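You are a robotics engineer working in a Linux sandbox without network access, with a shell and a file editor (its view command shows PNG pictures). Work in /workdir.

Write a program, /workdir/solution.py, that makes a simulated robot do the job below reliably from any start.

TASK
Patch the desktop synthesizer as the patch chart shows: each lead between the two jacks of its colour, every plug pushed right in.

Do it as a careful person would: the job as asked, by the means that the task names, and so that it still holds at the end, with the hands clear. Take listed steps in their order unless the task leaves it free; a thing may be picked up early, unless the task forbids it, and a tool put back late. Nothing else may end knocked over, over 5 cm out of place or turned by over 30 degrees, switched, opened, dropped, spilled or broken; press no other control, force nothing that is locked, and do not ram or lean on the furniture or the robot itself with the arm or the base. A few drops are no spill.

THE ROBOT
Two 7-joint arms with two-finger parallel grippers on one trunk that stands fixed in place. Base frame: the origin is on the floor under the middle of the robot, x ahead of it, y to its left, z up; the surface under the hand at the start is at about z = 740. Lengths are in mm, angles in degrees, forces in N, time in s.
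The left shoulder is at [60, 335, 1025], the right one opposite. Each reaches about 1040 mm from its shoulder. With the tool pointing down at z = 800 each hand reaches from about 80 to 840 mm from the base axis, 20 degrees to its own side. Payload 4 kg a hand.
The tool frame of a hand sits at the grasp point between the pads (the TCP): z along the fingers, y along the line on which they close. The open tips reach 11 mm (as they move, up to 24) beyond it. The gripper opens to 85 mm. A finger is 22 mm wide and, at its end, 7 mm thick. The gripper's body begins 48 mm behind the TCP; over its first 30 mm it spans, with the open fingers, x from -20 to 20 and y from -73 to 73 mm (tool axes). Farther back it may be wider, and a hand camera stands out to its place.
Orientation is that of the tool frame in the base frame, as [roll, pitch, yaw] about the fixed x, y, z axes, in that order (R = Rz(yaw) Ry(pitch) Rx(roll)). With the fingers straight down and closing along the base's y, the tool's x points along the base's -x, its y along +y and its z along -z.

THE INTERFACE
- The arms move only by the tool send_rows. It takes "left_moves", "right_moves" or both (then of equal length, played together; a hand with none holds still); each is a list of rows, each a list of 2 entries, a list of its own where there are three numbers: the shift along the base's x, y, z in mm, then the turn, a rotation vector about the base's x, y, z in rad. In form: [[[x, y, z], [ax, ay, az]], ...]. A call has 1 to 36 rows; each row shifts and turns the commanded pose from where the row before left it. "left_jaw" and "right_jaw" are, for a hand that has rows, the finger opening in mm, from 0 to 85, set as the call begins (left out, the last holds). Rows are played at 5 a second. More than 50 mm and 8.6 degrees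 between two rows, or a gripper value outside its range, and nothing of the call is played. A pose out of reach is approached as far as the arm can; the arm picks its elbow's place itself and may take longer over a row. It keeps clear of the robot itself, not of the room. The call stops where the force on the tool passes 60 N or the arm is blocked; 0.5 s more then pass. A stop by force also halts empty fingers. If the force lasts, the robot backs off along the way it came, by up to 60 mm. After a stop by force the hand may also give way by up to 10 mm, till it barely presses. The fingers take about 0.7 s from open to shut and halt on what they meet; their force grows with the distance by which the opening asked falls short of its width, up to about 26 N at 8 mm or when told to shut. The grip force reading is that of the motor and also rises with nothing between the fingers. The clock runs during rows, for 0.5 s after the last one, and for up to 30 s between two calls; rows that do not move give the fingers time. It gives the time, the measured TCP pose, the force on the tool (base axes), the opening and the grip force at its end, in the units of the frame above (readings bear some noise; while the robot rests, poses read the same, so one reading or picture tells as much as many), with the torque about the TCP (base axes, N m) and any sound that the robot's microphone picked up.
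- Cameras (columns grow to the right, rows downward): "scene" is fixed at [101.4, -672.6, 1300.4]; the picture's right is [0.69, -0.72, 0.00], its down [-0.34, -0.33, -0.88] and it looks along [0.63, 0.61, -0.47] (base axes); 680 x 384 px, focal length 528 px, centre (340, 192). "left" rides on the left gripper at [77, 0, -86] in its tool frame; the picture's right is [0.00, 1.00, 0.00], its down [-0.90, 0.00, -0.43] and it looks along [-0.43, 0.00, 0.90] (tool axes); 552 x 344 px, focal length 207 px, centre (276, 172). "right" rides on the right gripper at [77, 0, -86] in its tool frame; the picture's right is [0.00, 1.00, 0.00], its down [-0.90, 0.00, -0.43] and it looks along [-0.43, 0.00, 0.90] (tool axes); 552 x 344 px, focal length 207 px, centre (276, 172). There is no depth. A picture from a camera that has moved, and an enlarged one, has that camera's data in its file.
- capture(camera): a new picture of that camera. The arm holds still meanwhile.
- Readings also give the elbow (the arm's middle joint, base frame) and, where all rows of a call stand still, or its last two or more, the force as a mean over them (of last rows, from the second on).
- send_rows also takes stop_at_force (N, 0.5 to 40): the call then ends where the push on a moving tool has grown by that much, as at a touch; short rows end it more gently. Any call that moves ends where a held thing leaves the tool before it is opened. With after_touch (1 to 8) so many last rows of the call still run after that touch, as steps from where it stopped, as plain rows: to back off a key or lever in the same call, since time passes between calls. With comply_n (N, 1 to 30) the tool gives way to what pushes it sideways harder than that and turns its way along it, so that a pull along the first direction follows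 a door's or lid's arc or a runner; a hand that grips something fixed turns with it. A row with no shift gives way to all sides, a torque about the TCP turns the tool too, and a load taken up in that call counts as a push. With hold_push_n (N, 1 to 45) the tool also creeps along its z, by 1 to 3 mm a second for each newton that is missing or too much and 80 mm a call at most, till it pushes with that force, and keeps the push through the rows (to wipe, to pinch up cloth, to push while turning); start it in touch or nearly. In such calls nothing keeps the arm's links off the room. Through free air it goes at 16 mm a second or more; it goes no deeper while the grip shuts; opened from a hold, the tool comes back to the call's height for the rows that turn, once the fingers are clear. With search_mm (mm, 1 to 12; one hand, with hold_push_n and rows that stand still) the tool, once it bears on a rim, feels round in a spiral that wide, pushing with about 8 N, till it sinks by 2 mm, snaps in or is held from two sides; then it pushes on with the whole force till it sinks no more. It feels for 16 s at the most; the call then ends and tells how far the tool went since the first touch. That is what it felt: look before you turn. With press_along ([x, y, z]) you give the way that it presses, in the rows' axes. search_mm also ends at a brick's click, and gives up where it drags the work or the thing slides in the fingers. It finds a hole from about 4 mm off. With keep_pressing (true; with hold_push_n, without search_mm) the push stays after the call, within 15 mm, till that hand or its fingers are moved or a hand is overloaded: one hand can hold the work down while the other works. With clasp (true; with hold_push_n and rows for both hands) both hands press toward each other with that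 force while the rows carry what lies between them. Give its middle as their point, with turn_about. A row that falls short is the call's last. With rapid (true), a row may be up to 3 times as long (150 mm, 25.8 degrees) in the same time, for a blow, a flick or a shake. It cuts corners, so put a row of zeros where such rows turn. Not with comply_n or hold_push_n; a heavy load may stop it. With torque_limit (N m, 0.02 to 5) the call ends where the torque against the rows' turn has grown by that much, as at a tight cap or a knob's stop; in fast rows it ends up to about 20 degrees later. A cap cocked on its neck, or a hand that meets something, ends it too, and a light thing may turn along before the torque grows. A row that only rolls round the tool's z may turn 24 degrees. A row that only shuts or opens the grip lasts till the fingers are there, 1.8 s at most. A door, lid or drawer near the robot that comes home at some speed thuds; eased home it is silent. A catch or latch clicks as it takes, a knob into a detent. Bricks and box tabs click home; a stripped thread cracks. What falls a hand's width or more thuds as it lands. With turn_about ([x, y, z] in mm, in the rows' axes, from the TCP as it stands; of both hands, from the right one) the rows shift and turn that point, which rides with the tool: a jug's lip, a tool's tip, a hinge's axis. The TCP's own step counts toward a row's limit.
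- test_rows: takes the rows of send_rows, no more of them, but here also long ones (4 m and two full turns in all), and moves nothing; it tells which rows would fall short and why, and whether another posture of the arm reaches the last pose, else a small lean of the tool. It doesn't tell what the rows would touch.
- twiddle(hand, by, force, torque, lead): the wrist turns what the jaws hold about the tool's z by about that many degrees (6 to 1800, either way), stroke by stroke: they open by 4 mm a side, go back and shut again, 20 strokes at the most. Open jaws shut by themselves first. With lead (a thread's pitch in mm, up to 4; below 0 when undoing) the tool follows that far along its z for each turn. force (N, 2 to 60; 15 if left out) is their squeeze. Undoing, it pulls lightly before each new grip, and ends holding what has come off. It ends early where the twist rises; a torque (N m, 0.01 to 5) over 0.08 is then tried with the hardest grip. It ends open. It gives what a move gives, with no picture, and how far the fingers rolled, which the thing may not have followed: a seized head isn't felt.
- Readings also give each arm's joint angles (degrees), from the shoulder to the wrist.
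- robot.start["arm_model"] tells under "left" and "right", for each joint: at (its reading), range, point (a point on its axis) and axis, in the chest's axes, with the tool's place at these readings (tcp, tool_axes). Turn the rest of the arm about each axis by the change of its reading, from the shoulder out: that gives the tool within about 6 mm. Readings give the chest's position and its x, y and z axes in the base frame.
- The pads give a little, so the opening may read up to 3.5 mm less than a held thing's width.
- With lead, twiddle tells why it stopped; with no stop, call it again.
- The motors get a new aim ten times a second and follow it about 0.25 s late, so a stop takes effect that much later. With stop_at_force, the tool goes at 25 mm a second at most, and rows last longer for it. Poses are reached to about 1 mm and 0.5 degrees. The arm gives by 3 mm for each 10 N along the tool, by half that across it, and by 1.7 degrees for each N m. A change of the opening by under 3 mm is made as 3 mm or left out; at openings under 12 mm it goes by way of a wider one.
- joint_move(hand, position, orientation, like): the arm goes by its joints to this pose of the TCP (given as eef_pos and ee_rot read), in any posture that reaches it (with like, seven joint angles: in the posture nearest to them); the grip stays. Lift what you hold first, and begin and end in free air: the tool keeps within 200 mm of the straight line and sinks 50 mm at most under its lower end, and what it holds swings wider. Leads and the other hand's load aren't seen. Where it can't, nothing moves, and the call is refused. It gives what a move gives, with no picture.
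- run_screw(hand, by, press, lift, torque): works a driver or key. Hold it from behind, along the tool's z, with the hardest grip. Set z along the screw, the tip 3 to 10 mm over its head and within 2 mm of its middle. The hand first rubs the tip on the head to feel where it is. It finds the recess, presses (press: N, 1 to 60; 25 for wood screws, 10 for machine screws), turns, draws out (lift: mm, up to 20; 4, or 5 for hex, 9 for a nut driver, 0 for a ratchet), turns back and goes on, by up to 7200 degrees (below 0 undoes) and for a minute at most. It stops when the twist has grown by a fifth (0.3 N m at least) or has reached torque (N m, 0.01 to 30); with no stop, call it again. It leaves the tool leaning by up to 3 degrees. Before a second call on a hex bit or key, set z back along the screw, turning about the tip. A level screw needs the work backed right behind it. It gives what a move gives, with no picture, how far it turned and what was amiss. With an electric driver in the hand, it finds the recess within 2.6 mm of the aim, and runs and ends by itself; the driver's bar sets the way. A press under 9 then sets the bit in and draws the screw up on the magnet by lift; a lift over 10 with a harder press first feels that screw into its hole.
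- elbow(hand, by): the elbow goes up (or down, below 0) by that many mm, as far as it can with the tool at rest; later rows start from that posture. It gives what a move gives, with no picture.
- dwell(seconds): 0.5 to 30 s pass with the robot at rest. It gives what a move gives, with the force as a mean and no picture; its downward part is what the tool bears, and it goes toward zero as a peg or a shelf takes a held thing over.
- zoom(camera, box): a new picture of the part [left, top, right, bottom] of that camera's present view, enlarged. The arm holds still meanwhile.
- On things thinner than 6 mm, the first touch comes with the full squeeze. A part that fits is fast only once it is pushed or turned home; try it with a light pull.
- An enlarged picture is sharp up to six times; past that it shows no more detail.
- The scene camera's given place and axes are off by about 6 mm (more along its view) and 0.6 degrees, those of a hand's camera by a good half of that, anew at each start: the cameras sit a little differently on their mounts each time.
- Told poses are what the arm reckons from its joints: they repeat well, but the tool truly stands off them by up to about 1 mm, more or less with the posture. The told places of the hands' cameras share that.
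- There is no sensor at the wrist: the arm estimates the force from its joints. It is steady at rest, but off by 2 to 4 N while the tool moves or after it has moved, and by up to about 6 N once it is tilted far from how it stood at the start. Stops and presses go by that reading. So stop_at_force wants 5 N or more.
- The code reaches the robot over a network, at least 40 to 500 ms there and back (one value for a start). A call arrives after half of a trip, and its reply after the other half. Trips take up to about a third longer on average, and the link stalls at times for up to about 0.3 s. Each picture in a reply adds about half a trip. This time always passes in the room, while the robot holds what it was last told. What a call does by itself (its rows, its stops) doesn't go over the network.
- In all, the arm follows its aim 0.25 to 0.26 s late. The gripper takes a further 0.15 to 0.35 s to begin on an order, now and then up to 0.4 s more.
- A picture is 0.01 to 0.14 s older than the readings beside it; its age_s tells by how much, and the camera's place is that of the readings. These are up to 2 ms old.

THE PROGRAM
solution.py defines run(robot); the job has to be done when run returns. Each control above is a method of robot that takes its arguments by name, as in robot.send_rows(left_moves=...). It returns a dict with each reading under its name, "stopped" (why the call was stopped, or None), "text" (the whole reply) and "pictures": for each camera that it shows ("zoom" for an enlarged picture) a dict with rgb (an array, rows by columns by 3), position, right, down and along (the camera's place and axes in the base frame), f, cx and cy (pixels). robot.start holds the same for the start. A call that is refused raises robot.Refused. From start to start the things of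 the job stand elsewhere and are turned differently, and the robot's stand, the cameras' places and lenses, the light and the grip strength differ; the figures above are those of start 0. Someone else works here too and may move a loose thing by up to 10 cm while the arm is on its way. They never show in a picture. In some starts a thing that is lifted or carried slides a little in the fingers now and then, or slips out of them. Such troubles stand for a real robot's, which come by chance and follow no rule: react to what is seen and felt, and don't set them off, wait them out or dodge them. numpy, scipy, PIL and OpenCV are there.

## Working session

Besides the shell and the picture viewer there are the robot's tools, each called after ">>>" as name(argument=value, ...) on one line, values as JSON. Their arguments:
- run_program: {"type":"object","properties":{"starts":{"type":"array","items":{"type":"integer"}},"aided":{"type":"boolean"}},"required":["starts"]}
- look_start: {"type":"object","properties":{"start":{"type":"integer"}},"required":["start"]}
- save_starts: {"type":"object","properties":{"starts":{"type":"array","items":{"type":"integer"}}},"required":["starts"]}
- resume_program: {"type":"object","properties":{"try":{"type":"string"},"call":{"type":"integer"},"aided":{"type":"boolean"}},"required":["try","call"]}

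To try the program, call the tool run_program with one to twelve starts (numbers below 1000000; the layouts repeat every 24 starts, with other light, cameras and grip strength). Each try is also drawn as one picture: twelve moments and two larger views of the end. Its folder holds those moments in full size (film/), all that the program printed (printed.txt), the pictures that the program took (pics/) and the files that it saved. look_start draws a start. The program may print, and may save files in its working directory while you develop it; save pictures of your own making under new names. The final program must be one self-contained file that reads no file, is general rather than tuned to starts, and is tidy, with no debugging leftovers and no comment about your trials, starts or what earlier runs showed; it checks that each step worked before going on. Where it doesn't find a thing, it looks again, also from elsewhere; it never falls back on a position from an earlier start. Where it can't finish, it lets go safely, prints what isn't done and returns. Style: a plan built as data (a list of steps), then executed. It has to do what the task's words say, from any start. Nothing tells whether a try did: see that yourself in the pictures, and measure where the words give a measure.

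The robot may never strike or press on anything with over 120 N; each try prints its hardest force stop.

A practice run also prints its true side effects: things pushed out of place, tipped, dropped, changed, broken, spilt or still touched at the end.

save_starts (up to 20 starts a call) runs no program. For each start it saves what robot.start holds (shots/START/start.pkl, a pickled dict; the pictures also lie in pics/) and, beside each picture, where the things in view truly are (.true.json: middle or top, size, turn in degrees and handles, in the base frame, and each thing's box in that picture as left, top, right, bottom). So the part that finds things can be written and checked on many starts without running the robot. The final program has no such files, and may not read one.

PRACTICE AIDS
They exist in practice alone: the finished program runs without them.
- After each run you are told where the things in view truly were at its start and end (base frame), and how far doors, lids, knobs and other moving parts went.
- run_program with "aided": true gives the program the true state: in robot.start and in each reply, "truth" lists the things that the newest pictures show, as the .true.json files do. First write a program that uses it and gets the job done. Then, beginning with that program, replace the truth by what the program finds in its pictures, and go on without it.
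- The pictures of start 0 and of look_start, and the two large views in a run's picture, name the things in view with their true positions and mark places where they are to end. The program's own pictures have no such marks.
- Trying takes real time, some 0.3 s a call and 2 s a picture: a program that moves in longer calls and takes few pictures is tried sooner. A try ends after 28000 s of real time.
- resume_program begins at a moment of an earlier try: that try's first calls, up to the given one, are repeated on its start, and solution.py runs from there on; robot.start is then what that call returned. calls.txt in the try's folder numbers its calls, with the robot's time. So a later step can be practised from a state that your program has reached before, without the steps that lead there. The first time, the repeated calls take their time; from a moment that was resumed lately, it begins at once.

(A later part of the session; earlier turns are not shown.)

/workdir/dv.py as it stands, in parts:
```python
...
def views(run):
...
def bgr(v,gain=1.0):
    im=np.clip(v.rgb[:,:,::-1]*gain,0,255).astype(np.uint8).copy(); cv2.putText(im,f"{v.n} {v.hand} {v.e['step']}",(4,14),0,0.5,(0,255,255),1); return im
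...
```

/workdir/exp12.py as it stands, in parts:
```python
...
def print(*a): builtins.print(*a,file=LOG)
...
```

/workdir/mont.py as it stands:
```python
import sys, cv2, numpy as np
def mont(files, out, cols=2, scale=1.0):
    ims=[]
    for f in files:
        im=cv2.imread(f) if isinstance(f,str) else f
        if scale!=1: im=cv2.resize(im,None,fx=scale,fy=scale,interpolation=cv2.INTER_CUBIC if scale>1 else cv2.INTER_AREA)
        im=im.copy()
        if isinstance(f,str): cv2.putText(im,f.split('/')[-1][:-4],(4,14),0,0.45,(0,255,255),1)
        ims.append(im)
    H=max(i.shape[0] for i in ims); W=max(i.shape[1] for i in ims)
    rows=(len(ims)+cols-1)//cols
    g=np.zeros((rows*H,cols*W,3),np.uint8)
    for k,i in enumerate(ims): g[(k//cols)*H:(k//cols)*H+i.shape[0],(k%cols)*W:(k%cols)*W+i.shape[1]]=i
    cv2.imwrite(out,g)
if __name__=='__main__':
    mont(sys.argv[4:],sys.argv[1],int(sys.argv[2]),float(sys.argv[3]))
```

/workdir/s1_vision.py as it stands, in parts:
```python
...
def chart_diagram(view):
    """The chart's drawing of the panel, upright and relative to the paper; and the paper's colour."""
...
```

View /workdir/v/a.png

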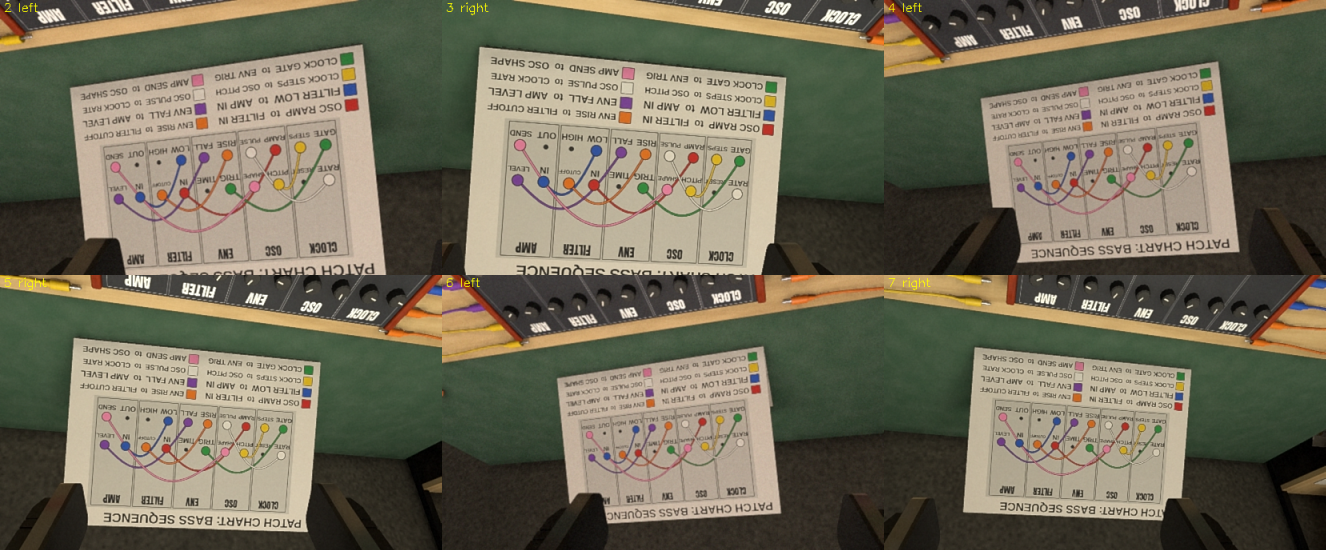

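```bash
cd /workdir && ls && cat s0_dev.py && cat s1_vision.py
```

```text
build.py
d11.py
dump11.py
dv.py
exp12.py
lib0.py
mont.py
pics
runs
s0_dev.py
s1_vision.py
s2_arms.py
s3_job.py
shots
solution.py
start0
t1.py
t3.py
t4.py
t5.py
t6.py
t7.py
util.py
v
vis1.py
vis2.py
vis3.py


import pickle, time, builtins
np.set_printoptions(precision=2, suppress=True, linewidth=250)
_LOG = open('log.txt', 'w', buffering=1); _T0 = time.time(); _PICS = []; _SAY = []; _STEP = ['']
def note(*a):
    if a and a[0] == '=====': _STEP[0] = ' '.join(map(str, a[1:]))
    builtins.print(*a, file=_LOG)
def say(*a): _SAY.append(' '.join(map(str, a))); note('SAY', *a)
def report(r, hands, tag=''):
    extra = [l for l in r['text'].split('\n') if l and not l.startswith(('left_', 'right_', 'time', 'chest', 'left joints', 'right joints'))]
    for h in hands:
        note(' ', tag, 't', r['time'], h[0], r[h + '_eef_pos'], r[h + '_ee_rot'], 'F', r[h + '_force'], 'w', r[h + '_width'], 'q', [round(q) for q in r[h + '_joint angles']])
    if r['stopped'] or extra: note('   !!', r['stopped'], extra)
def keep(picture, hand, arms, reply):
    meta = {k: v for k, v in picture.items() if k != 'rgb'}
    _PICS.append(dict(pic=meta, png=cv2.imencode('.png', picture['rgb'])[1], hand=hand, mount=arms.mount[hand].copy(), step=_STEP[0],
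                      poses={h: arms.pose(h) for h in SIDE}, widths={h: arms.width(h) for h in SIDE}, truth=reply.get('truth'), time=reply.get('time')))
    with open('views.pkl', 'ab') as f: pickle.dump(_PICS.pop(), f)
    keep.n = getattr(keep, 'n', -1) + 1
    note('  pic', keep.n, hand, 'real', round(time.time() - _T0))
def finish():
    builtins.print(' | '.join(_SAY)[-700:], 'real', round(time.time() - _T0))
"""Patches the desktop synthesizer as its patch chart shows.

One hand lifts a lead by a plug, the other catches the plug that dangles, and each
pushes its plug into the jack that the chart marks with the lead's colour.
Lengths are in mm, angles in degrees, forces in N.
"""
from collections import namedtuple

import cv2
import numpy as np
from scipy.optimize import least_squares
from scipy.spatial.transform import Rotation, Slerp

UP = np.array([0., 0., 1.])

# The synthesizer: jacks about its middle, front row first, each row from the left.
JACKS = np.array([[x, 157.5 - 35 * column, 0] for x in (-60, -12) for column in range(10)])
PANEL_OVER_BOARD = 46.0
PANEL_GUESS = np.array([700., 80., 800.])

# A plug, measured from the middle of its body.
RADIUS, HALF_BODY, PIN = 6.0, 12.0, 14.0
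TO_TIP = HALF_BODY + PIN

# The outer corner of an open fingertip on the camera's side, in the tool's axes.
OPEN_FINGERTIP = np.array([11., 49., 6.8])

# The chart's inks, relative to its paper.
INKS = {'white': (1.02, 1.04, 1.06), 'green': (.25, .68, .35), 'yellow': (1.01, .88, .22),
        'red': (.87, .26, .24), 'pink': (1.04, .64, .86), 'orange': (1.01, .56, .22),
        'purple': (.57, .34, .82), 'blue': (.24, .42, .89)}
UNUSED_JACK = (.58, .59, .58)

Plug = namedtuple('Plug', 'centre axis score')


# ---------------------------------------------------------------- geometry

def unit(v):
    v = np.asarray(v, float)
    return v / np.linalg.norm(v, axis=-1, keepdims=True)


def ramp(x, low, high):
    return np.clip((x - low) / (high - low), 0, 1)


def about_z(angle):
    return Rotation.from_euler('z', angle, degrees=True).as_matrix()


def heading(angle):
    return about_z(angle)[:, 0]


def bearing(v):
    return float(np.degrees(np.arctan2(v[1], v[0])))


def grid(centre, yaw, half_x, half_y, step):
    """Level grid of points about a centre."""
    x, y = (np.arange(-round(h / step), round(h / step) + 1) * step for h in (half_x, half_y))
    local = np.stack(np.broadcast_arrays(x[:, None], y[None, :], 0.), -1)
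    return np.asarray(centre) + local @ about_z(yaw).T


class View:
    """A picture with its camera, corrected for how that sits on its mount."""

    def __init__(self, picture, hand, tool, error):
        self.rgb = picture['rgb'].astype(np.float32)
        self.hand, self.tool, self.f = hand, tool, picture['f']
        self.middle = np.array([picture['cx'], picture['cy']])
        self.told = (np.array(picture['position'], float),
                     np.stack([picture['right'], picture['down'], picture['along']], 1))
        self.correct(error)

    def correct(self, error):
        eye, axes = self.told
        self.eye = eye + axes @ error[:3]
        self.axes = axes @ Rotation.from_rotvec(error[3:], degrees=True).as_matrix()

    def project(self, points):
        q = (np.asarray(points) - self.eye) @ self.axes
        return self.middle + self.f * q[..., :2] / np.maximum(q[..., 2:], 1e-3)

    def rays(self, pixels):
        q = (np.asarray(pixels) - self.middle) / self.f
        return unit(np.concatenate([q, np.ones_like(q[..., :1])], -1) @ self.axes.T)

    def sample(self, points, image=None):
        """The picture's values at these places; NaN outside it."""
        image = self.rgb if image is None else image
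        pixels = np.clip(self.project(points) - 0.5, -9, 9999).astype(np.float32)
        count = pixels[..., 0].size
        block = np.resize(pixels, (-(-count // 1024), 1024, 2))
        values = cv2.remap(image, block, None, cv2.INTER_LINEAR, borderValue=(np.nan,) * 4)
        return values.reshape(-1, image.shape[2])[:count].reshape(*pixels.shape[:-1], -1)


# ---------------------------------------------------------------- the synthesizer

def find_panel(views):
    """Rough middle and yaw of a dark panel between two red cheeks, or None."""
    best, pose = 1.3, None
    for yaw in range(-14, 15, 2):
        points = grid(PANEL_GUESS, yaw, 260, 480, 2.)
        red, dark = [], []
        for view in views:
            rgb = view.sample(points)
            light = rgb.sum(-1) + 10
            red.append(ramp(rgb[..., 0] / light, 0.45, 0.55))
            dark.append(ramp(light / np.nanpercentile(light, 90), 0.75, 0.6)
                        * ramp(np.ptp(rgb, axis=-1) / (rgb.max(-1) + 5), 0.5, 0.4))
        red, dark = (np.nan_to_num(np.fmax.reduce(np.array(m))) for m in (red, dark))
        cheek = cv2.blur(red, (4, 94)) - 0.5 * cv2.blur(red, (4, 120))
        score = 2 * np.minimum(np.roll(cheek, 92, 1), np.roll(cheek, -92, 1)) + cv2.blur(dark, (176, 94))
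        if score.max() > best:
            best, pose = score.max(), (points[np.unravel_index(score.argmax(), score.shape)], yaw)
    return pose


def jack_response(view, points, step):
    """How much each point of a grid looks like a dark hole in a nut."""
    r = np.hypot(*np.mgrid[-8:8.01:step, -8:8.01:step])
    ring = (ramp(r, 1.5, 2.3) * (1 - 0.65 * ramp(r, 5.1, 5.9))).astype(np.float32)
    grey = np.sqrt(view.sample(points).sum(-1))
    smooth = cv2.GaussianBlur(np.nan_to_num(grey), (0, 0), 0.5 / step)
    response = np.pad(cv2.matchTemplate(smooth, ring, cv2.TM_CCOEFF_NORMED), len(ring) // 2)
    response[cv2.dilate(np.isnan(grey).astype(np.uint8), np.ones_like(ring, np.uint8)) > 0] = 0
    return response


def find_jack_rows(views, centre, yaw):
    """Middle and yaw at which the rows of jacks fit the pictures, or None."""
    points = grid(centre, yaw, 110, 200, 0.5)
    response = np.max([jack_response(view, points, 0.5) for view in views], 0)
    response = np.clip(cv2.dilate(response, np.ones((7, 7), np.uint8)), 0, 1) ** 2
    dx, dy = np.mgrid[-25:25.1, -14:14.1]
    best, pose = 0.3, None
    for turn in np.arange(-4, 4.1, 0.5):
        jacks = JACKS @ about_z(turn).T
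        i = np.rint((dx[..., None] + jacks[:, 0] + 110) * 2).astype(int)
        j = np.rint((dy[..., None] + jacks[:, 1] + 200) * 2).astype(int)
        score = cv2.blur(response[i, j].mean(-1), (3, 3))
        k = np.unravel_index(score.argmax(), score.shape)
        if score[k] > best:
            best, pose = score[k], (centre + about_z(yaw) @ [dx[k], dy[k], 0], yaw + turn)
    return pose


def spot_jacks(view, jacks, within):
    """The empty jacks that show near where they are expected: {number: place}."""
    found = {}
    for number, jack in enumerate(jacks):
        if unit(view.eye - jack)[2] < 0.4:
            continue
        points = grid(jack, 0, 8 + within, 8 + within, 0.25)
        response = jack_response(view, points, 0.25)
        k = np.unravel_index(response.argmax(), response.shape)
        if response[k] > 0.72 and np.abs(points[k] - jack).max() < within - 0.5:
            found[number] = points[k]
    return found


def spot_fingertips(view):
    """Outer corners of the open fingertips against a light ground: [(true place, pixel)]."""
    position, axes = view.tool
    found = []
    for side in (1, -1):
        corner = OPEN_FINGERTIP * [1, side, 1]
        y, z = np.mgrid[-18:18:0.15, -18:18:0.15]
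        points = position + (corner + np.stack([0 * y, side * y, z], -1)) @ axes.T
        light = np.nan_to_num(view.sample(points).max(-1))
        light = np.minimum(light / max(np.percentile(light, 75), 1), 0.8)
        beyond = np.roll(cv2.blur(light, (7, 27)), 16, 0)
        beside = np.roll(cv2.blur(light, (27, 7)), 16, 1)
        steps = np.roll(beyond, -4, 1) - np.roll(beyond, 3, 1), np.roll(beside, -4, 0) - np.roll(beside, 3, 0)
        dark = np.roll(cv2.blur(light, (27, 27)), (14, 14), (0, 1))
        clear = np.roll(cv2.blur(light, (27, 27)), (-14, -14), (0, 1))
        score = np.where((np.minimum(*steps) > 0.15) & (np.maximum(abs(y), abs(z)) < 13), sum(steps) + clear - dark, 0)
        if score.max() > 0.8:
            found.append((position + axes @ corner, view.project(points[np.unravel_index(score.argmax(), y.shape)])))
    return found


def adjust(views, finger_views, centre, yaw):
    """Fits the panel's pose and both cameras' mounting errors to the jacks and fingertips seen."""
    expected = centre + JACKS @ about_z(yaw).T
    seen = [spot_jacks(view, expected, 16) for view in views]
    if any(sum(len(s) >= 4 for v, s in zip(views, seen) if v.hand == hand) < 2 for hand in ('left', 'right')):
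        return None
    pixels = [view.project(np.reshape(list(s.values()), (-1, 3))) for view, s in zip(views, seen)]
    tips = [(view, place, pixel) for view in finger_views for place, pixel in spot_fingertips(view)]

    def off(view, places, pixel):
        distance = np.linalg.norm(places - view.eye, axis=-1, keepdims=True)
        error = ((view.project(places) - pixel) * distance / view.f / 0.25).ravel()
        return error / (1 + (error / 3) ** 2) ** 0.25

    def misfit(x):
        mount = {'left': x[4:10], 'right': x[10:16]}
        jacks = x[:3] + JACKS @ about_z(x[3]).T
        terms = [x[4:16] / np.tile([2.5] * 3 + [0.3] * 3, 2)]
        for view, numbers, pixel, slack in zip(views, seen, pixels, x[16:].reshape(-1, 6)):
            view.correct(mount[view.hand] + slack)
            terms += [slack / ([0.4] * 3 + [0.06] * 3), off(view, jacks[list(numbers)], pixel)]
        for view, place, pixel in tips:
            view.correct(mount[view.hand])
            terms.append(off(view, place, pixel))
        return np.concatenate(terms)

    x = least_squares(misfit, np.r_[centre, yaw, np.zeros(12 + 6 * len(views))]).x
    note('adjust', [len(s) for s in seen], len(tips), misfit(x)[-8:], x[:16], misfit(x).std())  #dev
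    return (x[:3], x[3], {'left': x[4:10], 'right': x[10:16]}) if misfit(x).std() < 1.2 else None


# ---------------------------------------------------------------- the chart

def disc(size):
    return cv2.getStructuringElement(cv2.MORPH_ELLIPSE, (size, size))


def largest_hull(mask, least):
    """Convex hull of the largest patch that is at least so many pixels wide."""
    mask = cv2.morphologyEx(mask.astype(np.uint8), cv2.MORPH_OPEN, disc(least))
    shapes = cv2.findContours(mask, cv2.RETR_EXTERNAL, cv2.CHAIN_APPROX_SIMPLE)[0]
    hull = cv2.convexHull(max(shapes, key=cv2.contourArea)) if shapes else []
    return hull if len(hull) >= 4 and cv2.contourArea(hull) > 3000 else None


def chart_diagram(view):
    """The chart's drawing of the panel, upright and relative to the paper; and the paper's colour."""
    rgb = cv2.GaussianBlur(view.rgb, (0, 0), 0.8)
    grey = rgb.min(-1).astype(np.uint8)
    bright = cv2.threshold(grey, 0, 1, cv2.THRESH_OTSU)[1] > 0
    hull = largest_hull(bright, 5)
    if hull is None:
        return None
    sheet = cv2.erode(cv2.fillConvexPoly(np.zeros_like(grey), hull, 1), disc(7)) > 0
    v, u = np.mgrid[:grey.shape[0], :grey.shape[1]] / 300.
    terms = np.stack([np.ones_like(u), u, v, u * u, u * v, v * v], -1)
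    paper = sheet & bright
    for _ in range(12):
        white = terms @ np.linalg.lstsq(terms[paper], rgb[paper], rcond=None)[0]
        ratio = (rgb / np.maximum(white, 1)).astype(np.float32)
        paper = sheet & (ratio.mean(-1) > 0.975) & (ratio.min(-1) > 0.9)
    hull = largest_hull(sheet & (cv2.morphologyEx(ratio.mean(-1), cv2.MORPH_CLOSE, disc(9)) < 0.93), 7)
    if hull is None:
        return None
    corners = cv2.approxPolyN(hull.astype(np.float32), 4).reshape(-1, 2)
    if len(corners) != 4:
        return None
    rays = view.rays(corners + 0.5)
    downward = np.argsort(-rays[:, 2] / rays[:, 0])
    order = [k for edge in (downward[:2], downward[2:]) for k in sorted(edge, key=lambda k: -bearing(rays[k]))]
    warp = cv2.getPerspectiveTransform(corners[order], np.float32([[0, 0], [400, 0], [0, 200], [400, 200]]))
    return cv2.warpPerspective(ratio, warp, (400, 200)), np.median(white[sheet], 0)


def read_chart(view):
    """({colour: its two jacks}, the paper's colour), or None where the chart isn't clear."""
    found = chart_diagram(view)
    if found is None:
        return None
    diagram, paper = found
    names, inks = [*INKS, None], np.array([*INKS.values(), UNUSED_JACK])
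    patch = {}
    for number in range(len(JACKS)):
        u, v = round(25.3 + 38.8 * (number % 10)), (163, 113)[number // 10]
        distance = np.linalg.norm(inks - diagram[v - 4:v + 5, u - 4:u + 5].mean((0, 1)), axis=1)
        if distance.min() > 0.22:
            return None
        patch.setdefault(names[distance.argmin()], []).append(number)
    patch.pop(None, None)
    return (patch, paper) if patch and all(len(pair) == 2 for pair in patch.values()) else None


# ---------------------------------------------------------------- plugs

# Outline of a plug as (along the pin, across): body sides, strain relief, front rim, rear rim.
SIDES = np.array([(s, k * r) for s, r in [(10, 6), (6, 6), (2, 6), (-2, 6), (-6, 6), (-10, 6), (-15, 3.7), (-18, 3.2)]
                  for k in (-1, 1)])
RIMS = np.array([(12, -4), (12, -1.5), (12, 1.5), (12, 4), (-12, -5.1), (-12, 5.1)])
CORE = np.array([(s, x) for s in (-9, -3, 3, 9) for x in (-3, 0, 3)])
PARTS = np.array([0, 1] * 6 + [3, 4] * 2 + [2] * 4 + [3, 4])[:, None] == np.arange(5)


def chroma(rgb):
    r, g, b = np.moveaxis(np.asarray(rgb), -1, 0)
    return ((r - g) / 2 ** .5 + 1j * (r + g - 2 * b) / 6 ** .5) / (r + g + b + 0.03)


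def colour_map(view, colour, paper):
    """Per pixel: two chroma values, the lightness, and the likeness to a lead's colour."""
    rgb = cv2.GaussianBlur(view.rgb, (0, 0), 0.8) / paper
    tint, light = chroma(rgb), rgb.mean(-1)
    if colour == 'white':
        like = ramp(abs(tint), 0.075, 0.04) * ramp(light, 0.2, 0.45)
    else:
        q = tint / chroma(INKS[colour])
        like = ramp(abs(np.angle(q)), 0.40, 0.22) * ramp(abs(q), 0.38, 0.6) * ramp(rgb.max(-1), 0.03, 0.08)
    return np.dstack([tint.real, tint.imag, 0.12 * np.log(light + 0.05), like]).astype(np.float32)


def outline(eye, centre, axis, gap):
    """Points in a plug's body, just inside its outline and just outside, as seen from the eye."""
    centre, axis = centre[..., None, :], axis[..., None, :]
    sight = unit(centre - eye)
    across = unit(np.cross(axis, sight))
    ahead, depth = np.cross(sight, across), np.cross(across, axis)
    depth = depth * np.sign(np.sum(depth * ahead, -1, keepdims=True))

    def place(table):
        return centre + table[:, :1] * axis + table[:, 1:] * across

    end = np.sign(RIMS[:, :1])
    edge = np.concatenate([place(SIDES), place(RIMS) + end * depth * np.sqrt(RADIUS ** 2 - RIMS[:, 1:] ** 2)], -2)
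    outward = np.concatenate([np.sign(SIDES[:, 1:]) * across, end * ahead], -2)
    return place(CORE), edge - gap * outward, edge + gap * outward


def plug_score(maps, centre, axis, gap):
    """How well plugs at these poses explain the pictures, about 0.5 to 0.8 for a true one."""
    total = 0
    for view, image in maps:
        core, inner, outer = (view.sample(points, image) for points in outline(view.eye, centre, axis, gap))
        own = core[..., :3].mean(-2, keepdims=True)
        step = np.linalg.norm(outer[..., :3] - own, axis=-1) - np.linalg.norm(inner[..., :3] - own, axis=-1)
        parts = np.nan_to_num(step / (abs(step) + 0.04)) @ (PARTS / PARTS.sum(0))
        total = total + np.nan_to_num(core[..., 3]).mean(-1) * (0.6 * parts.mean(-1) + 0.4 * parts.min(-1))
    return total / len(maps)


def fit_plug(maps, centre, axis, shifts, tilts):
    """Refines a plug's pose; shifts and tilts span how far off its centre and axis may be."""
    shifts, tilts = np.reshape(shifts, (-1, 3)), np.reshape(tilts, (-1, 3))
    rng, k = np.random.default_rng(0), len(shifts)
    mean = np.zeros(k + len(tilts))
    spread = np.eye(len(mean))
    for gap in np.geomspace(2.0, 0.6, 9):
        x = rng.multivariate_normal(mean, spread, 400)
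        score = plug_score(maps, centre + x[:, :k] @ shifts, unit(axis + x[:, k:] @ tilts), gap)
        best = x[np.argsort(-score)[:40]]
        mean, spread = best.mean(0), 1.5 * np.cov(best.T).reshape(spread.shape) + 0.05 * spread
    centre, axis = centre + mean[:k] @ shifts, unit(axis + mean[k:] @ tilts)
    return Plug(centre, axis, float(plug_score(maps, centre, axis, 1.5)))


def lying_plugs(maps, centre, half_x, half_y):
    """Plugs that lie level at the height of this centre and near it, the clearest first."""
    view, image = maps[0]
    points = grid(centre, 0, half_x, half_y, 1.5)
    like = np.nan_to_num(view.sample(points, image)[..., 3])
    x, y = np.mgrid[-18:19, -18:19] * 1.5
    angles, responses = np.arange(0, 360, 15), []
    for angle in angles:
        c, s, _ = heading(angle)
        along, across = x * c + y * s, abs(y * c - x * s)
        inside = (abs(along) < 12) & (across < 5.5) | (along <= -12) & (along > -22) & (across < 2.5)
        around = ((abs(along + 1) < 21) & (across < 11) & ~((abs(along) < 14) & (across < 7.5))
                  & ~((along < 0) & (across < 5)))
        responses.append(cv2.filter2D(like, -1, (inside / inside.sum() - around / around.sum()).astype(np.float32)))
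    response, turn, found = np.max(responses, 0), np.argmax(responses, 0), []
    for _ in range(5):
        k = np.unravel_index(response.argmax(), response.shape)
        if response[k] < 0.3:
            break
        response[np.linalg.norm(points - points[k], axis=-1) < 11] = 0
        axis = heading(angles[turn[k]])
        plug = max((fit_plug(maps, points[k], way * axis, 2 * np.eye(3)[:2], 0.15 * np.cross(UP, axis))
                    for way in (1, -1)), key=lambda p: p.score)
        if plug.score > 0.3 and all(np.linalg.norm(plug.centre - p.centre) > 10 for p in found):
            found.append(plug)
    return sorted(found, key=lambda p: -p.score)


def hanging_plug(maps, guess):
    """The plug that hangs pin down near the guess."""
    level, upright = np.arange(-68, 69, 4.), np.arange(-48, 49, 4.)
    points = guess + np.stack(np.meshgrid(level, level, upright), -1).reshape(-1, 3)
    like = sum(np.nan_to_num(view.sample(points, image)[:, 3]) for view, image in maps)
    points = points[np.argsort(-like)[:6000]]
    score = plug_score(maps, points, np.tile(-UP, (len(points), 1)), 3.)
    return fit_plug(maps, points[score.argmax()], -UP, 2.5 * np.eye(3), 0.06 * np.eye(3)[:2])
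```

```bash
cd /workdir && cat s2_arms.py && cat s3_job.py && cat dv.py && cat build.py
```

```text
# ---------------------------------------------------------------- the arms

SIDE = {'left': 1, 'right': -1}
OTHER = {'left': 'right', 'right': 'left'}
SHOULDER = {hand: np.array([60., 335. * side, 1025.]) for hand, side in SIDE.items()}
POSTURE = [-10, 35, -50, 95, 45, 55, 130]
WRIST_BEHIND_TCP, LONGEST_REACH = 309.5, 712.0
CAMERA = np.array([77., 0., -86.])
CAMERA_AXES = np.array([[0, -.903, -.429], [1, 0, 0], [0, -.429, .903]])
STILL = [[0, 0, 0], [0, 0, 0]]

# A plug is held aslant of the fingers, so that its cable clears the palm and its pin the fingertips.
SLANT = 35.0
PIN_WAY = np.array([np.sin(np.radians(SLANT)), 0, np.cos(np.radians(SLANT))])
BESIDE_PIN = np.array([PIN_WAY[2], 0, -PIN_WAY[0]])
FINGER_CORNER = np.array([-11., 0., 24.])
PICKED_AT = FINGER_CORNER + 5.0 * BESIDE_PIN + 4.5 * PIN_WAY
CAUGHT_AT = -11.5 * BESIDE_PIN + 18.5 * PIN_WAY


class Trouble(Exception):
    """A step did not work out."""


def tool_axes(z, x):
    z = unit(z)
    x = unit(x - z * (x @ z))
    return np.stack([x, np.cross(z, x), z], 1)


def leaning(azimuth, lean=SLANT):
    """Fingers down, leaning so that they point toward the azimuth, the camera underneath."""
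    lean = np.radians(lean)
    return tool_axes(heading(azimuth) * np.sin(lean) - UP * np.cos(lean), -UP)


def scooping(azimuth, dip=SLANT):
    """Fingers toward the azimuth and dipping by so much, the camera on top."""
    dip = np.radians(dip)
    return tool_axes(heading(azimuth) * np.cos(dip) - UP * np.sin(dip), UP)


def between(first, second, share):
    return Slerp([0, 1], Rotation.from_matrix([first, second]))(share).as_matrix()


def stretch(hand, position, axes):
    """Distance from the shoulder to the wrist at this pose of the tool."""
    return np.linalg.norm(position - WRIST_BEHIND_TCP * axes[:, 2] - SHOULDER[hand])


class Arms:
    """Moves the hands and takes their pictures."""

    def __init__(self, robot):
        self.robot, self.reading = robot, robot.start
        self.mount = {hand: np.zeros(6) for hand in SIDE}
        self.lens = {hand: robot.start['pictures'][hand] for hand in SIDE}

    def pose(self, hand):
        return (np.array(self.reading[hand + '_eef_pos']),
                Rotation.from_euler('xyz', self.reading[hand + '_ee_rot'], degrees=True).as_matrix())

    def width(self, hand):
        return self.reading[hand + '_width']

    def send(self, rows, jaws=None, **options):
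        options.update({hand + '_moves': moves for hand, moves in rows.items()})
        options.update({hand + '_jaw': width for hand, width in (jaws or {}).items()})
        self.reading = self.robot.send_rows(**options)
        report(self.reading, rows)  #dev

    def grip(self, hand, width):
        self.send({hand: [STILL]}, {hand: width})

    def wait(self, seconds):
        self.reading = self.robot.dwell(seconds=seconds)

    def rows_through(self, ways, speed):
        """Rows that take the hands through their poses together, starting and ending softly."""
        ways = {hand: [self.pose(hand), *way] for hand, way in ways.items()}
        places = {hand: np.array([p for p, _ in way], float) for hand, way in ways.items()}
        turns = {hand: Rotation.from_matrix([axes for _, axes in way]) for hand, way in ways.items()}
        legs = [np.linalg.norm(np.diff(p, axis=0), axis=1) / speed for p in places.values()]
        legs += [np.degrees((r[1:] * r[:-1].inv()).magnitude()) / 8.3 for r in turns.values()]
        knots = np.r_[0, np.cumsum(np.max(legs, 0) + 1e-6)]
        easing = 3 if knots[-1] > 3 else 0
        count = int(np.ceil(knots[-1] + easing))
        pace = np.minimum(np.minimum(np.arange(count) + 1, count - np.arange(count)), easing + 1)
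        times = np.minimum(np.r_[0, np.cumsum(pace)] / pace.sum() * knots[-1], knots[-1])
        rows = {}
        for hand in ways:
            shifts = np.diff([np.interp(times, knots, p) for p in places[hand].T]).T
            axes = Slerp(knots, turns[hand])(times)
            rows[hand] = np.stack([shifts, (axes[1:] * axes[:-1].inv()).as_rotvec()], 1).tolist()
        return rows

    def move(self, ways, speed=48., jaws=None, **options):
        """Takes each hand through its list of (position, axes); tells whether all arrived."""
        rows = self.rows_through(ways, speed)
        for first in range(0, len(next(iter(rows.values()))), 36):
            self.send({hand: moves[first:first + 36] for hand, moves in rows.items()}, jaws, **options)
            if self.reading['stopped']:
                return False
        return all(self.is_at(hand, *way[-1]) for hand, way in ways.items())

    def is_at(self, hand, position, axes):
        here, turned = self.pose(hand)
        return np.linalg.norm(here - position) < 4 and Rotation.from_matrix(turned @ axes.T).magnitude() < 0.05

    def unwind(self, hand, position, axes):
        """Goes to a pose in free air by the joints, into the usual posture."""
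        try:
            self.reading = self.robot.joint_move(
                hand=hand, position=list(map(float, position)), like=POSTURE,
                orientation=Rotation.from_matrix(axes).as_euler('xyz', degrees=True).tolist())
            report(self.reading, [hand], 'unwind')  #dev
        except self.robot.Refused:
            note('unwind refused')  #dev
            self.move({hand: [(position, axes)]})

    def look(self, hand, point=None, size=None):
        """A picture from a hand: the whole view, or enlarged to so many mm about a point."""
        if point is None:
            reply = self.robot.capture(camera=hand)
            picture = reply['pictures'][hand]
        else:
            position, axes = self.pose(hand)
            lens = self.lens[hand]
            middle = np.array([lens['cx'], lens['cy']])
            q = ((point - position) @ axes - CAMERA) @ CAMERA_AXES
            depth = max(q[2], 1.)
            half = middle * np.clip(lens['f'] * size / depth / 2 / middle[1], 1 / 6, 1)
            pixel = np.clip(middle + lens['f'] * q[:2] / depth, half, 2 * middle - half)
            reply = self.robot.zoom(camera=hand, box=[int(v) for v in (*(pixel - half), *(pixel + half))])
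            picture = reply['pictures']['zoom']
        keep(picture, hand, self, reply)  #dev
        return View(picture, hand, self.pose(hand), self.mount[hand])


# ---------------------------------------------------------------- the job

class Job:
    """What is known of the scene, and the steps of the plan."""

    def __init__(self, robot):
        self.arms = Arms(robot)
        self.centre, self.yaw = None, 0.
        self.patch, self.paper = {}, {}
        self.lying = {}
        self.held = {}
        self.seated = {}

    @property
    def jacks(self):
        return self.centre + JACKS @ about_z(self.yaw).T

    @property
    def board(self):
        return self.centre[2] - PANEL_OVER_BOARD

    def near_synth(self, x, y, z):
        return self.centre + about_z(self.yaw) @ [x, y, z]

    def rest(self, hand):
        return np.array([540., 0.6 * self.centre[1] + 270 * SIDE[hand], self.centre[2] + 220]), leaning(0, 25)

    def over_leads(self, side):
        return self.near_synth(-20, 345 * side, 130), scooping(-72 * side, 55)

    def maps(self, views, colour):
        return [(view, colour_map(view, colour, self.paper[view.hand])) for view in views]

    def both(self, pose_of, **options):
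        return self.arms.move({hand: [pose_of(side)] for hand, side in SIDE.items()}, **options)

    # ---- looking the scene over

    def find_synth(self):
        arms = self.arms
        for hand, side in SIDE.items():
            if abs(arms.reading[hand + '_joint angles'][2] - POSTURE[2]) > 80:
                arms.unwind(hand, [500, 60 + 270 * side, 1080], leaning(0, 15))
        for x, spread, z in ((560, 200, 1020), (600, 130, 1100), (520, 280, 1100)):
            self.both(lambda side: ([x, 60 + spread * side, z], leaning(0, 15)), jaws={'left': 85, 'right': 85})
            pose = find_panel([arms.look(hand) for hand in SIDE])
            if pose:
                self.centre, self.yaw = pose
                return
        raise Trouble('the synthesizer was not found')

    def read_the_chart(self):
        readings = []
        for x, y, z, size in ((-70, 130, 320, 340), (-50, 100, 290, 420), (-90, 170, 350, 480)):
            self.both(lambda side: (self.near_synth(x, y * side, z), leaning(-10 * side)))
            for hand in SIDE:
                found = read_chart(self.arms.look(hand, self.near_synth(245, 0, 60), size))
                if found:
                    readings.append(found[0])
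                    self.paper[hand] = found[1]
            note('chart', readings, self.paper)  #dev
            if readings and len(self.paper) == 2 and readings.count(readings[-1]) >= 2:
                self.patch = readings[-1]
                return
        raise Trouble('the chart could not be read')

    def measure_jacks(self):
        arms = self.arms

        def pictures(pose_of, size):
            self.both(pose_of)
            return [arms.look(hand, self.near_synth(-35, 70 * side, 0), size) for hand, side in SIDE.items()]

        for shift in (0, -20, 20):
            arms.mount = {hand: np.zeros(6) for hand in SIDE}
            views = pictures(lambda side: (self.near_synth(shift - 60, 110 * side, 100), leaning(0, 12)), 170)
            pose = find_jack_rows(views, self.centre, self.yaw)
            if not pose:
                continue
            views += pictures(lambda side: (self.near_synth(shift - 90, 100 * side, 95), leaning(-25 * side)), 150)
            views += pictures(lambda side: (self.near_synth(shift - 40, 190 * side, 130), scooping(-75 * side, 60)), 200)
            self.both(self.over_leads)
            fingers = [arms.look(hand, arms.pose(hand)[0] + 8 * arms.pose(hand)[1][:, 0], 80) for hand in SIDE]
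            fit = adjust(views, fingers, *pose)
            if fit:
                self.centre, self.yaw, arms.mount = fit
                return
        raise Trouble('the jacks were not found')

    def find_leads(self):
        self.both(self.over_leads)
        found = {colour: [] for colour in self.patch}
        for hand, side in SIDE.items():
            middle = self.near_synth(0, 280 * side, RADIUS - PANEL_OVER_BOARD)
            view = self.arms.look(hand, middle, 240)
            for colour in found:
                found[colour] += [plug for plug in lying_plugs(self.maps([view], colour), middle, 210, 130)
                                  if not self.on_synth(plug.centre)]
        self.lying = {colour: sorted(plugs, key=lambda p: -p.score)[:2] for colour, plugs in found.items()}
        note('lying', {c: [(p.centre.round(), round(p.score, 2)) for p in found[c]] for c in found})  #dev
        self.arms.move({hand: [self.rest(hand)] for hand in SIDE})

    def on_synth(self, point):
        x, y, _ = (point - self.centre) @ about_z(self.yaw)
        return abs(x) < 125 and abs(y) < 200

    # ---- taking a lead in both hands

    def scoop_pose(self, hand, plug):
        """The grasp of a lying plug, the tool turned as far as the arm's reach asks."""
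        for turn in range(0, 46, 3):
            azimuth = bearing(plug.axis) + turn * SIDE[hand]
            axes = scooping(azimuth)
            position = plug.centre - UP - axes @ PICKED_AT
            if stretch(hand, position, axes) < LONGEST_REACH:
                break
        return position, axes, azimuth

    def pick(self, colour):
        arms = self.arms
        plug = min(self.lying[colour], key=lambda p: p.centre[0])
        hand = 'left' if plug.centre[1] > self.centre[1] else 'right'
        side = SIDE[hand]
        position, axes, azimuth = self.scoop_pose(hand, plug)
        hover = position - 55 * axes[:, 2] + 15 * UP
        arms.move({hand: [(np.array([560, position[1], self.board + 240]), scooping(-50 * side, 45)),
                          (hover + 60 * UP, axes), (hover, axes)]}, jaws={hand: 30})
        seen = lying_plugs(self.maps([arms.look(hand, plug.centre, 90)], colour), plug.centre, 25, 25)
        note('pick', colour, plug, seen)  #dev
        if not seen:
            raise Trouble(f'the {colour} plug is no longer where it was seen')
        plug = min(seen, key=lambda p: np.linalg.norm(p.centre - plug.centre))
        position, axes, azimuth = self.scoop_pose(hand, plug)
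        arms.move({hand: [(position + 18 * UP, axes), (position - 0.3 * UP, axes)]}, 12)
        arms.grip(hand, 0)
        if not self.holds_plug(hand):
            raise Trouble(f'the {colour} plug was not gripped')
        self.held[hand] = Plug(PICKED_AT, PIN_WAY, 0)
        back, upright = -40 * plug.axis, leaning(-15 * side)
        arms.move({hand: [(position + 60 * UP, axes),
                          (position + 200 * UP + back, between(axes, upright, 0.4)),
                          (position + 370 * UP + back, upright),
                          (np.array([540, position[1], self.board + 460]), leaning(-25 * side)),
                          self.hang_pose(hand)]})

    def holds_plug(self, hand):
        return 9 < self.arms.width(hand) < 14

    def hang_point(self, hand):
        return np.array([self.centre[0] - 130, np.clip(self.centre[1] + 100 * SIDE[hand], -250, 250), self.centre[2] + 130])

    def hang_pose(self, hand):
        azimuth = -38 * SIDE[hand]
        return self.hang_point(hand) - 66 * heading(azimuth) + 285 * UP, leaning(azimuth)

    def catch(self, colour):
        arms = self.arms
        holder = next(iter(self.held))
        hand = OTHER[holder]
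        guess = self.hang_point(holder)
        azimuth = -62 * SIDE[hand]
        axes = leaning(azimuth)
        arms.move({hand: [(guess - axes @ CAUGHT_AT - 95 * heading(azimuth) + 100 * UP, axes)]}, jaws={hand: 46})
        if not self.holds_plug(holder):
            raise Trouble(f'the {colour} lead slipped from the fingers')
        arms.wait(1)
        plug = hanging_plug(self.maps([arms.look(h, guess, 150) for h in (holder, hand)], colour), guess)
        note('hanging', colour, plug, 'off', plug.centre - guess)  #dev
        if plug.score < 0.3:
            raise Trouble(f'the hanging {colour} plug was not seen')
        position = plug.centre - axes @ CAUGHT_AT
        arms.move({hand: [(position - 45 * heading(azimuth) + 10 * UP, axes), (position, axes)]}, 25)
        arms.grip(hand, 0)
        if not self.holds_plug(hand):
            raise Trouble(f'the hanging {colour} plug was not caught')
        self.held[hand] = Plug(CAUGHT_AT, PIN_WAY, 0)

    # ---- plugging in

    def over(self, hand, jack, offset):
        """Pose that holds the plug upright with its tip at an offset from a jack."""
        held = self.held[hand]
        tip = held.centre + TO_TIP * held.axis
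        for turn in range(20, 51, 5):
            axes = leaning(-turn * SIDE[hand])
            if stretch(hand, self.jacks[jack] - axes @ tip, axes) < 690:
                break
        return self.jacks[jack] + offset - axes @ tip, axes

    def depth(self, hand, jack):
        position, axes = self.arms.pose(hand)
        held = self.held[hand]
        return (self.jacks[jack] - position - axes @ (held.centre + TO_TIP * held.axis))[2]

    def plug_in(self, colour):
        arms = self.arms
        jack = dict(zip(SIDE, sorted(self.patch[colour], key=lambda n: n % 10)))
        first, second = sorted(SIDE, key=jack.get)
        apart = self.jacks[jack[second]] - self.jacks[jack[first]]
        aside = np.array([0, SIDE[second] * max(0, 170 - abs(apart[1])), 0])
        waiting = aside + UP * np.sqrt(max(215 ** 2 - np.sum((apart + aside) ** 2), 60 ** 2))
        arms.move({first: [self.over(first, jack[first], [-40, 0, 220])],
                   second: [self.over(second, jack[second], aside + [-40, 0, 220])]})
        for h in SIDE:  #dev
            arms.look(h, arms.pose(h)[0] + arms.pose(h)[1] @ self.held[h].centre, 70)  #dev
            arms.look(h, arms.pose(OTHER[h])[0] + arms.pose(OTHER[h])[1] @ self.held[OTHER[h]].centre, 70)  #dev
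        arms.move({first: [self.over(first, jack[first], 150 * UP), self.over(first, jack[first], 5 * UP)],
                   second: [self.over(second, jack[second], aside + 180 * UP), self.over(second, jack[second], waiting)]}, 32)
        self.insert(first, jack[first], colour)
        behind = next((b for b in (60, 45, 30, 15) if stretch(second, *self.over(second, jack[second], [b, 0, 70])) < LONGEST_REACH), 0)
        arms.move({second: [self.over(second, jack[second], offset) for offset in
                            (aside / 2 + [behind, 0, 130], [behind, 0, 70], [0, 0, 45], [0, 0, 5])]}, 28)
        self.insert(second, jack[second], colour)

    def insert(self, hand, jack, colour):
        arms = self.arms
        if not self.holds_plug(hand):
            raise Trouble(f'the {colour} plug slipped from the fingers')
        arms.look(hand, self.jacks[jack] + 15 * UP, 90)  #dev
        upright = arms.pose(hand)[1]
        arms.send({hand: [STILL] * 6}, hold_push_n=9, search_mm=5, press_along=[0, 0, -1])
        depth = self.depth(hand, jack)
        note('searched', colour, hand, jack, depth)  #dev
        snapped = 'snap' in arms.reading['text']
        if depth > 3 and not snapped:
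            position, axes = arms.pose(hand)
            held = self.held[hand]
            tip = held.centre + TO_TIP * held.axis
            goal = position + (axes - upright) @ tip - (PIN - depth + 7) * UP
            arms.move({hand: [(goal, upright)]}, 2, stop_at_force=24)
            snapped = 'snap' in arms.reading['text']
        note('pushed', colour, hand, jack, self.depth(hand, jack), snapped)  #dev
        say(colour[:3], hand[0], round(depth, 1), round(self.depth(hand, jack), 1), int(snapped))  #dev
        arms.grip(hand, 24)
        del self.held[hand]
        position, axes = arms.pose(hand)
        back = position - 45 * axes[:, 2]
        arms.move({hand: [(back, axes)]}, 25)
        view = arms.look(hand, self.jacks[jack] + 15 * UP, 90)
        plug = fit_plug(self.maps([view], colour), self.jacks[jack] + 14 * UP, -UP, [3 * UP, axes[:, 1]], [])
        note('standing', plug.centre - self.jacks[jack], plug.score)  #dev
        arms.move({hand: [(back + 150 * UP, axes), self.rest(hand)]}, 42)


def make_plan(job):
    plan = []
    depth_of = {colour: min(p.centre[0] for p in plugs) for colour, plugs in job.lying.items() if plugs}
    for colour in sorted(depth_of, key=lambda c: -depth_of[c]):
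        plan += [(job.pick, colour), (job.catch, colour), (job.plug_in, colour)]
    return plan


def run(robot):
    job = Job(robot)
    try:
        for step in (job.find_synth, job.read_the_chart, job.measure_jacks, job.find_leads):
            step()
        for step, colour in make_plan(job):
            note('=====', step.__name__, colour)  #dev
            step(colour)
    except Trouble as trouble:
        print('Not done:', trouble)
    job.both(lambda side: (job.near_synth(-90, 120 * side, 200), leaning(0, 15)))  #dev
    for hand in SIDE:  #dev
        job.arms.look(hand, job.centre, 300)  #dev
    finish()  #dev
import os,sys,pickle,cv2,numpy as np
_d=os.getcwd(); os.chdir('/workdir/v'); sys.path.insert(0,'/workdir')
import solution as S
os.chdir(_d)
from mont import mont
def views(run):
    out=[]
    with open(f'/workdir/runs/{run}/views.pkl','rb') as f:
        while True:
            try: e=pickle.load(f)
            except EOFError: break
            pic=dict(e['pic'],rgb=cv2.imdecode(e['png'],1))
            v=S.View(pic,e['hand'],e['poses'][e['hand']],e['mount']); v.e=e; v.n=len(out); out.append(v)
    return out
def bgr(v,gain=1.0):
    im=np.clip(v.rgb[:,:,::-1]*gain,0,255).astype(np.uint8).copy(); cv2.putText(im,f"{v.n} {v.hand} {v.e['step']}",(4,14),0,0.5,(0,255,255),1); return im
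def papers(V):
    return {v.hand:r[1] for v in V[2:8] for r in [S.read_chart(v)] if r}
if __name__=='__main__':
    run,cols,scale=sys.argv[1],int(sys.argv[2]),float(sys.argv[3]); V=views(run)
    idx=[k for a in sys.argv[4:] for k in (range(*map(int,a.split(':'))) if ':' in a else [int(a)]) if k<len(V)]
    mont([bgr(V[k]) for k in idx],'/workdir/v/a.png',cols,scale)
import sys,re
src=''.join(open(f).read() for f in ('s1_vision.py','s2_arms.py','s3_job.py'))
if len(sys.argv)>1 and sys.argv[1]=='final':
    src=''.join(l for l in src.splitlines(True) if not l.rstrip().endswith('#dev'))
else:
    src+=open('s0_dev.py').read()
    if len(sys.argv)>1: src+=open(sys.argv[1]).read()
compile(src,'solution.py','exec'); open('solution.py','w').write(src); print(len(src.splitlines()),'lines')
```

```bash
cd /workdir && ls runs | tail -20 && cat > t8.py <<'EOF'
import dv,cv2,numpy as np
from mont import mont
S=dv.S
ims=[]
for run in ('013_start0','013_start8','013_start10'):
    V=dv.views(run)
    for v in V[2:6]:
        d=S.chart_diagram(v)
        print(run,v.n,v.hand,None if d is None else d[1])
        a=dv.bgr(v)
        if d is not None:
            b=np.clip(d[0][:,:,::-1]*230,0,255).astype(np.uint8)
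            b=cv2.resize(b,(200,100)); a[-100:,-200:]=b
        ims.append(a)
mont(ims,'/workdir/v/a.png',4,0.7)
EOF
python3 t8.py
```

```text
011_start10
011_start11
011_start13
011_start17
011_start18
011_start2
011_start20
011_start4
011_start6
011_start7
011_start8
011_start9
012_start0
012_start1
013_start0
013_start10
013_start27
013_start42
013_start61
013_start8
013_start0 2 left [204.18 185.23 165.58]
013_start0 3 right [205.36 193.36 168.08]
013_start0 4 left [190.95 173.04 154.57]
013_start0 5 right [205.04 192.99 167.83]
013_start8 2 left [204.91 193.51 168.37]
013_start8 3 right [175.9  163.85 142.83]
013_start8 4 left [193.49 182.61 158.78]
013_start8 5 right [174.05 162.55 141.89]
013_start10 2 left [195.69 184.25 167.46]
013_start10 3 right [181.17 179.77 168.96]
013_start10 4 left [180.32 169.26 153.59]
013_start10 5 right [169.71 168.13 157.75]
```

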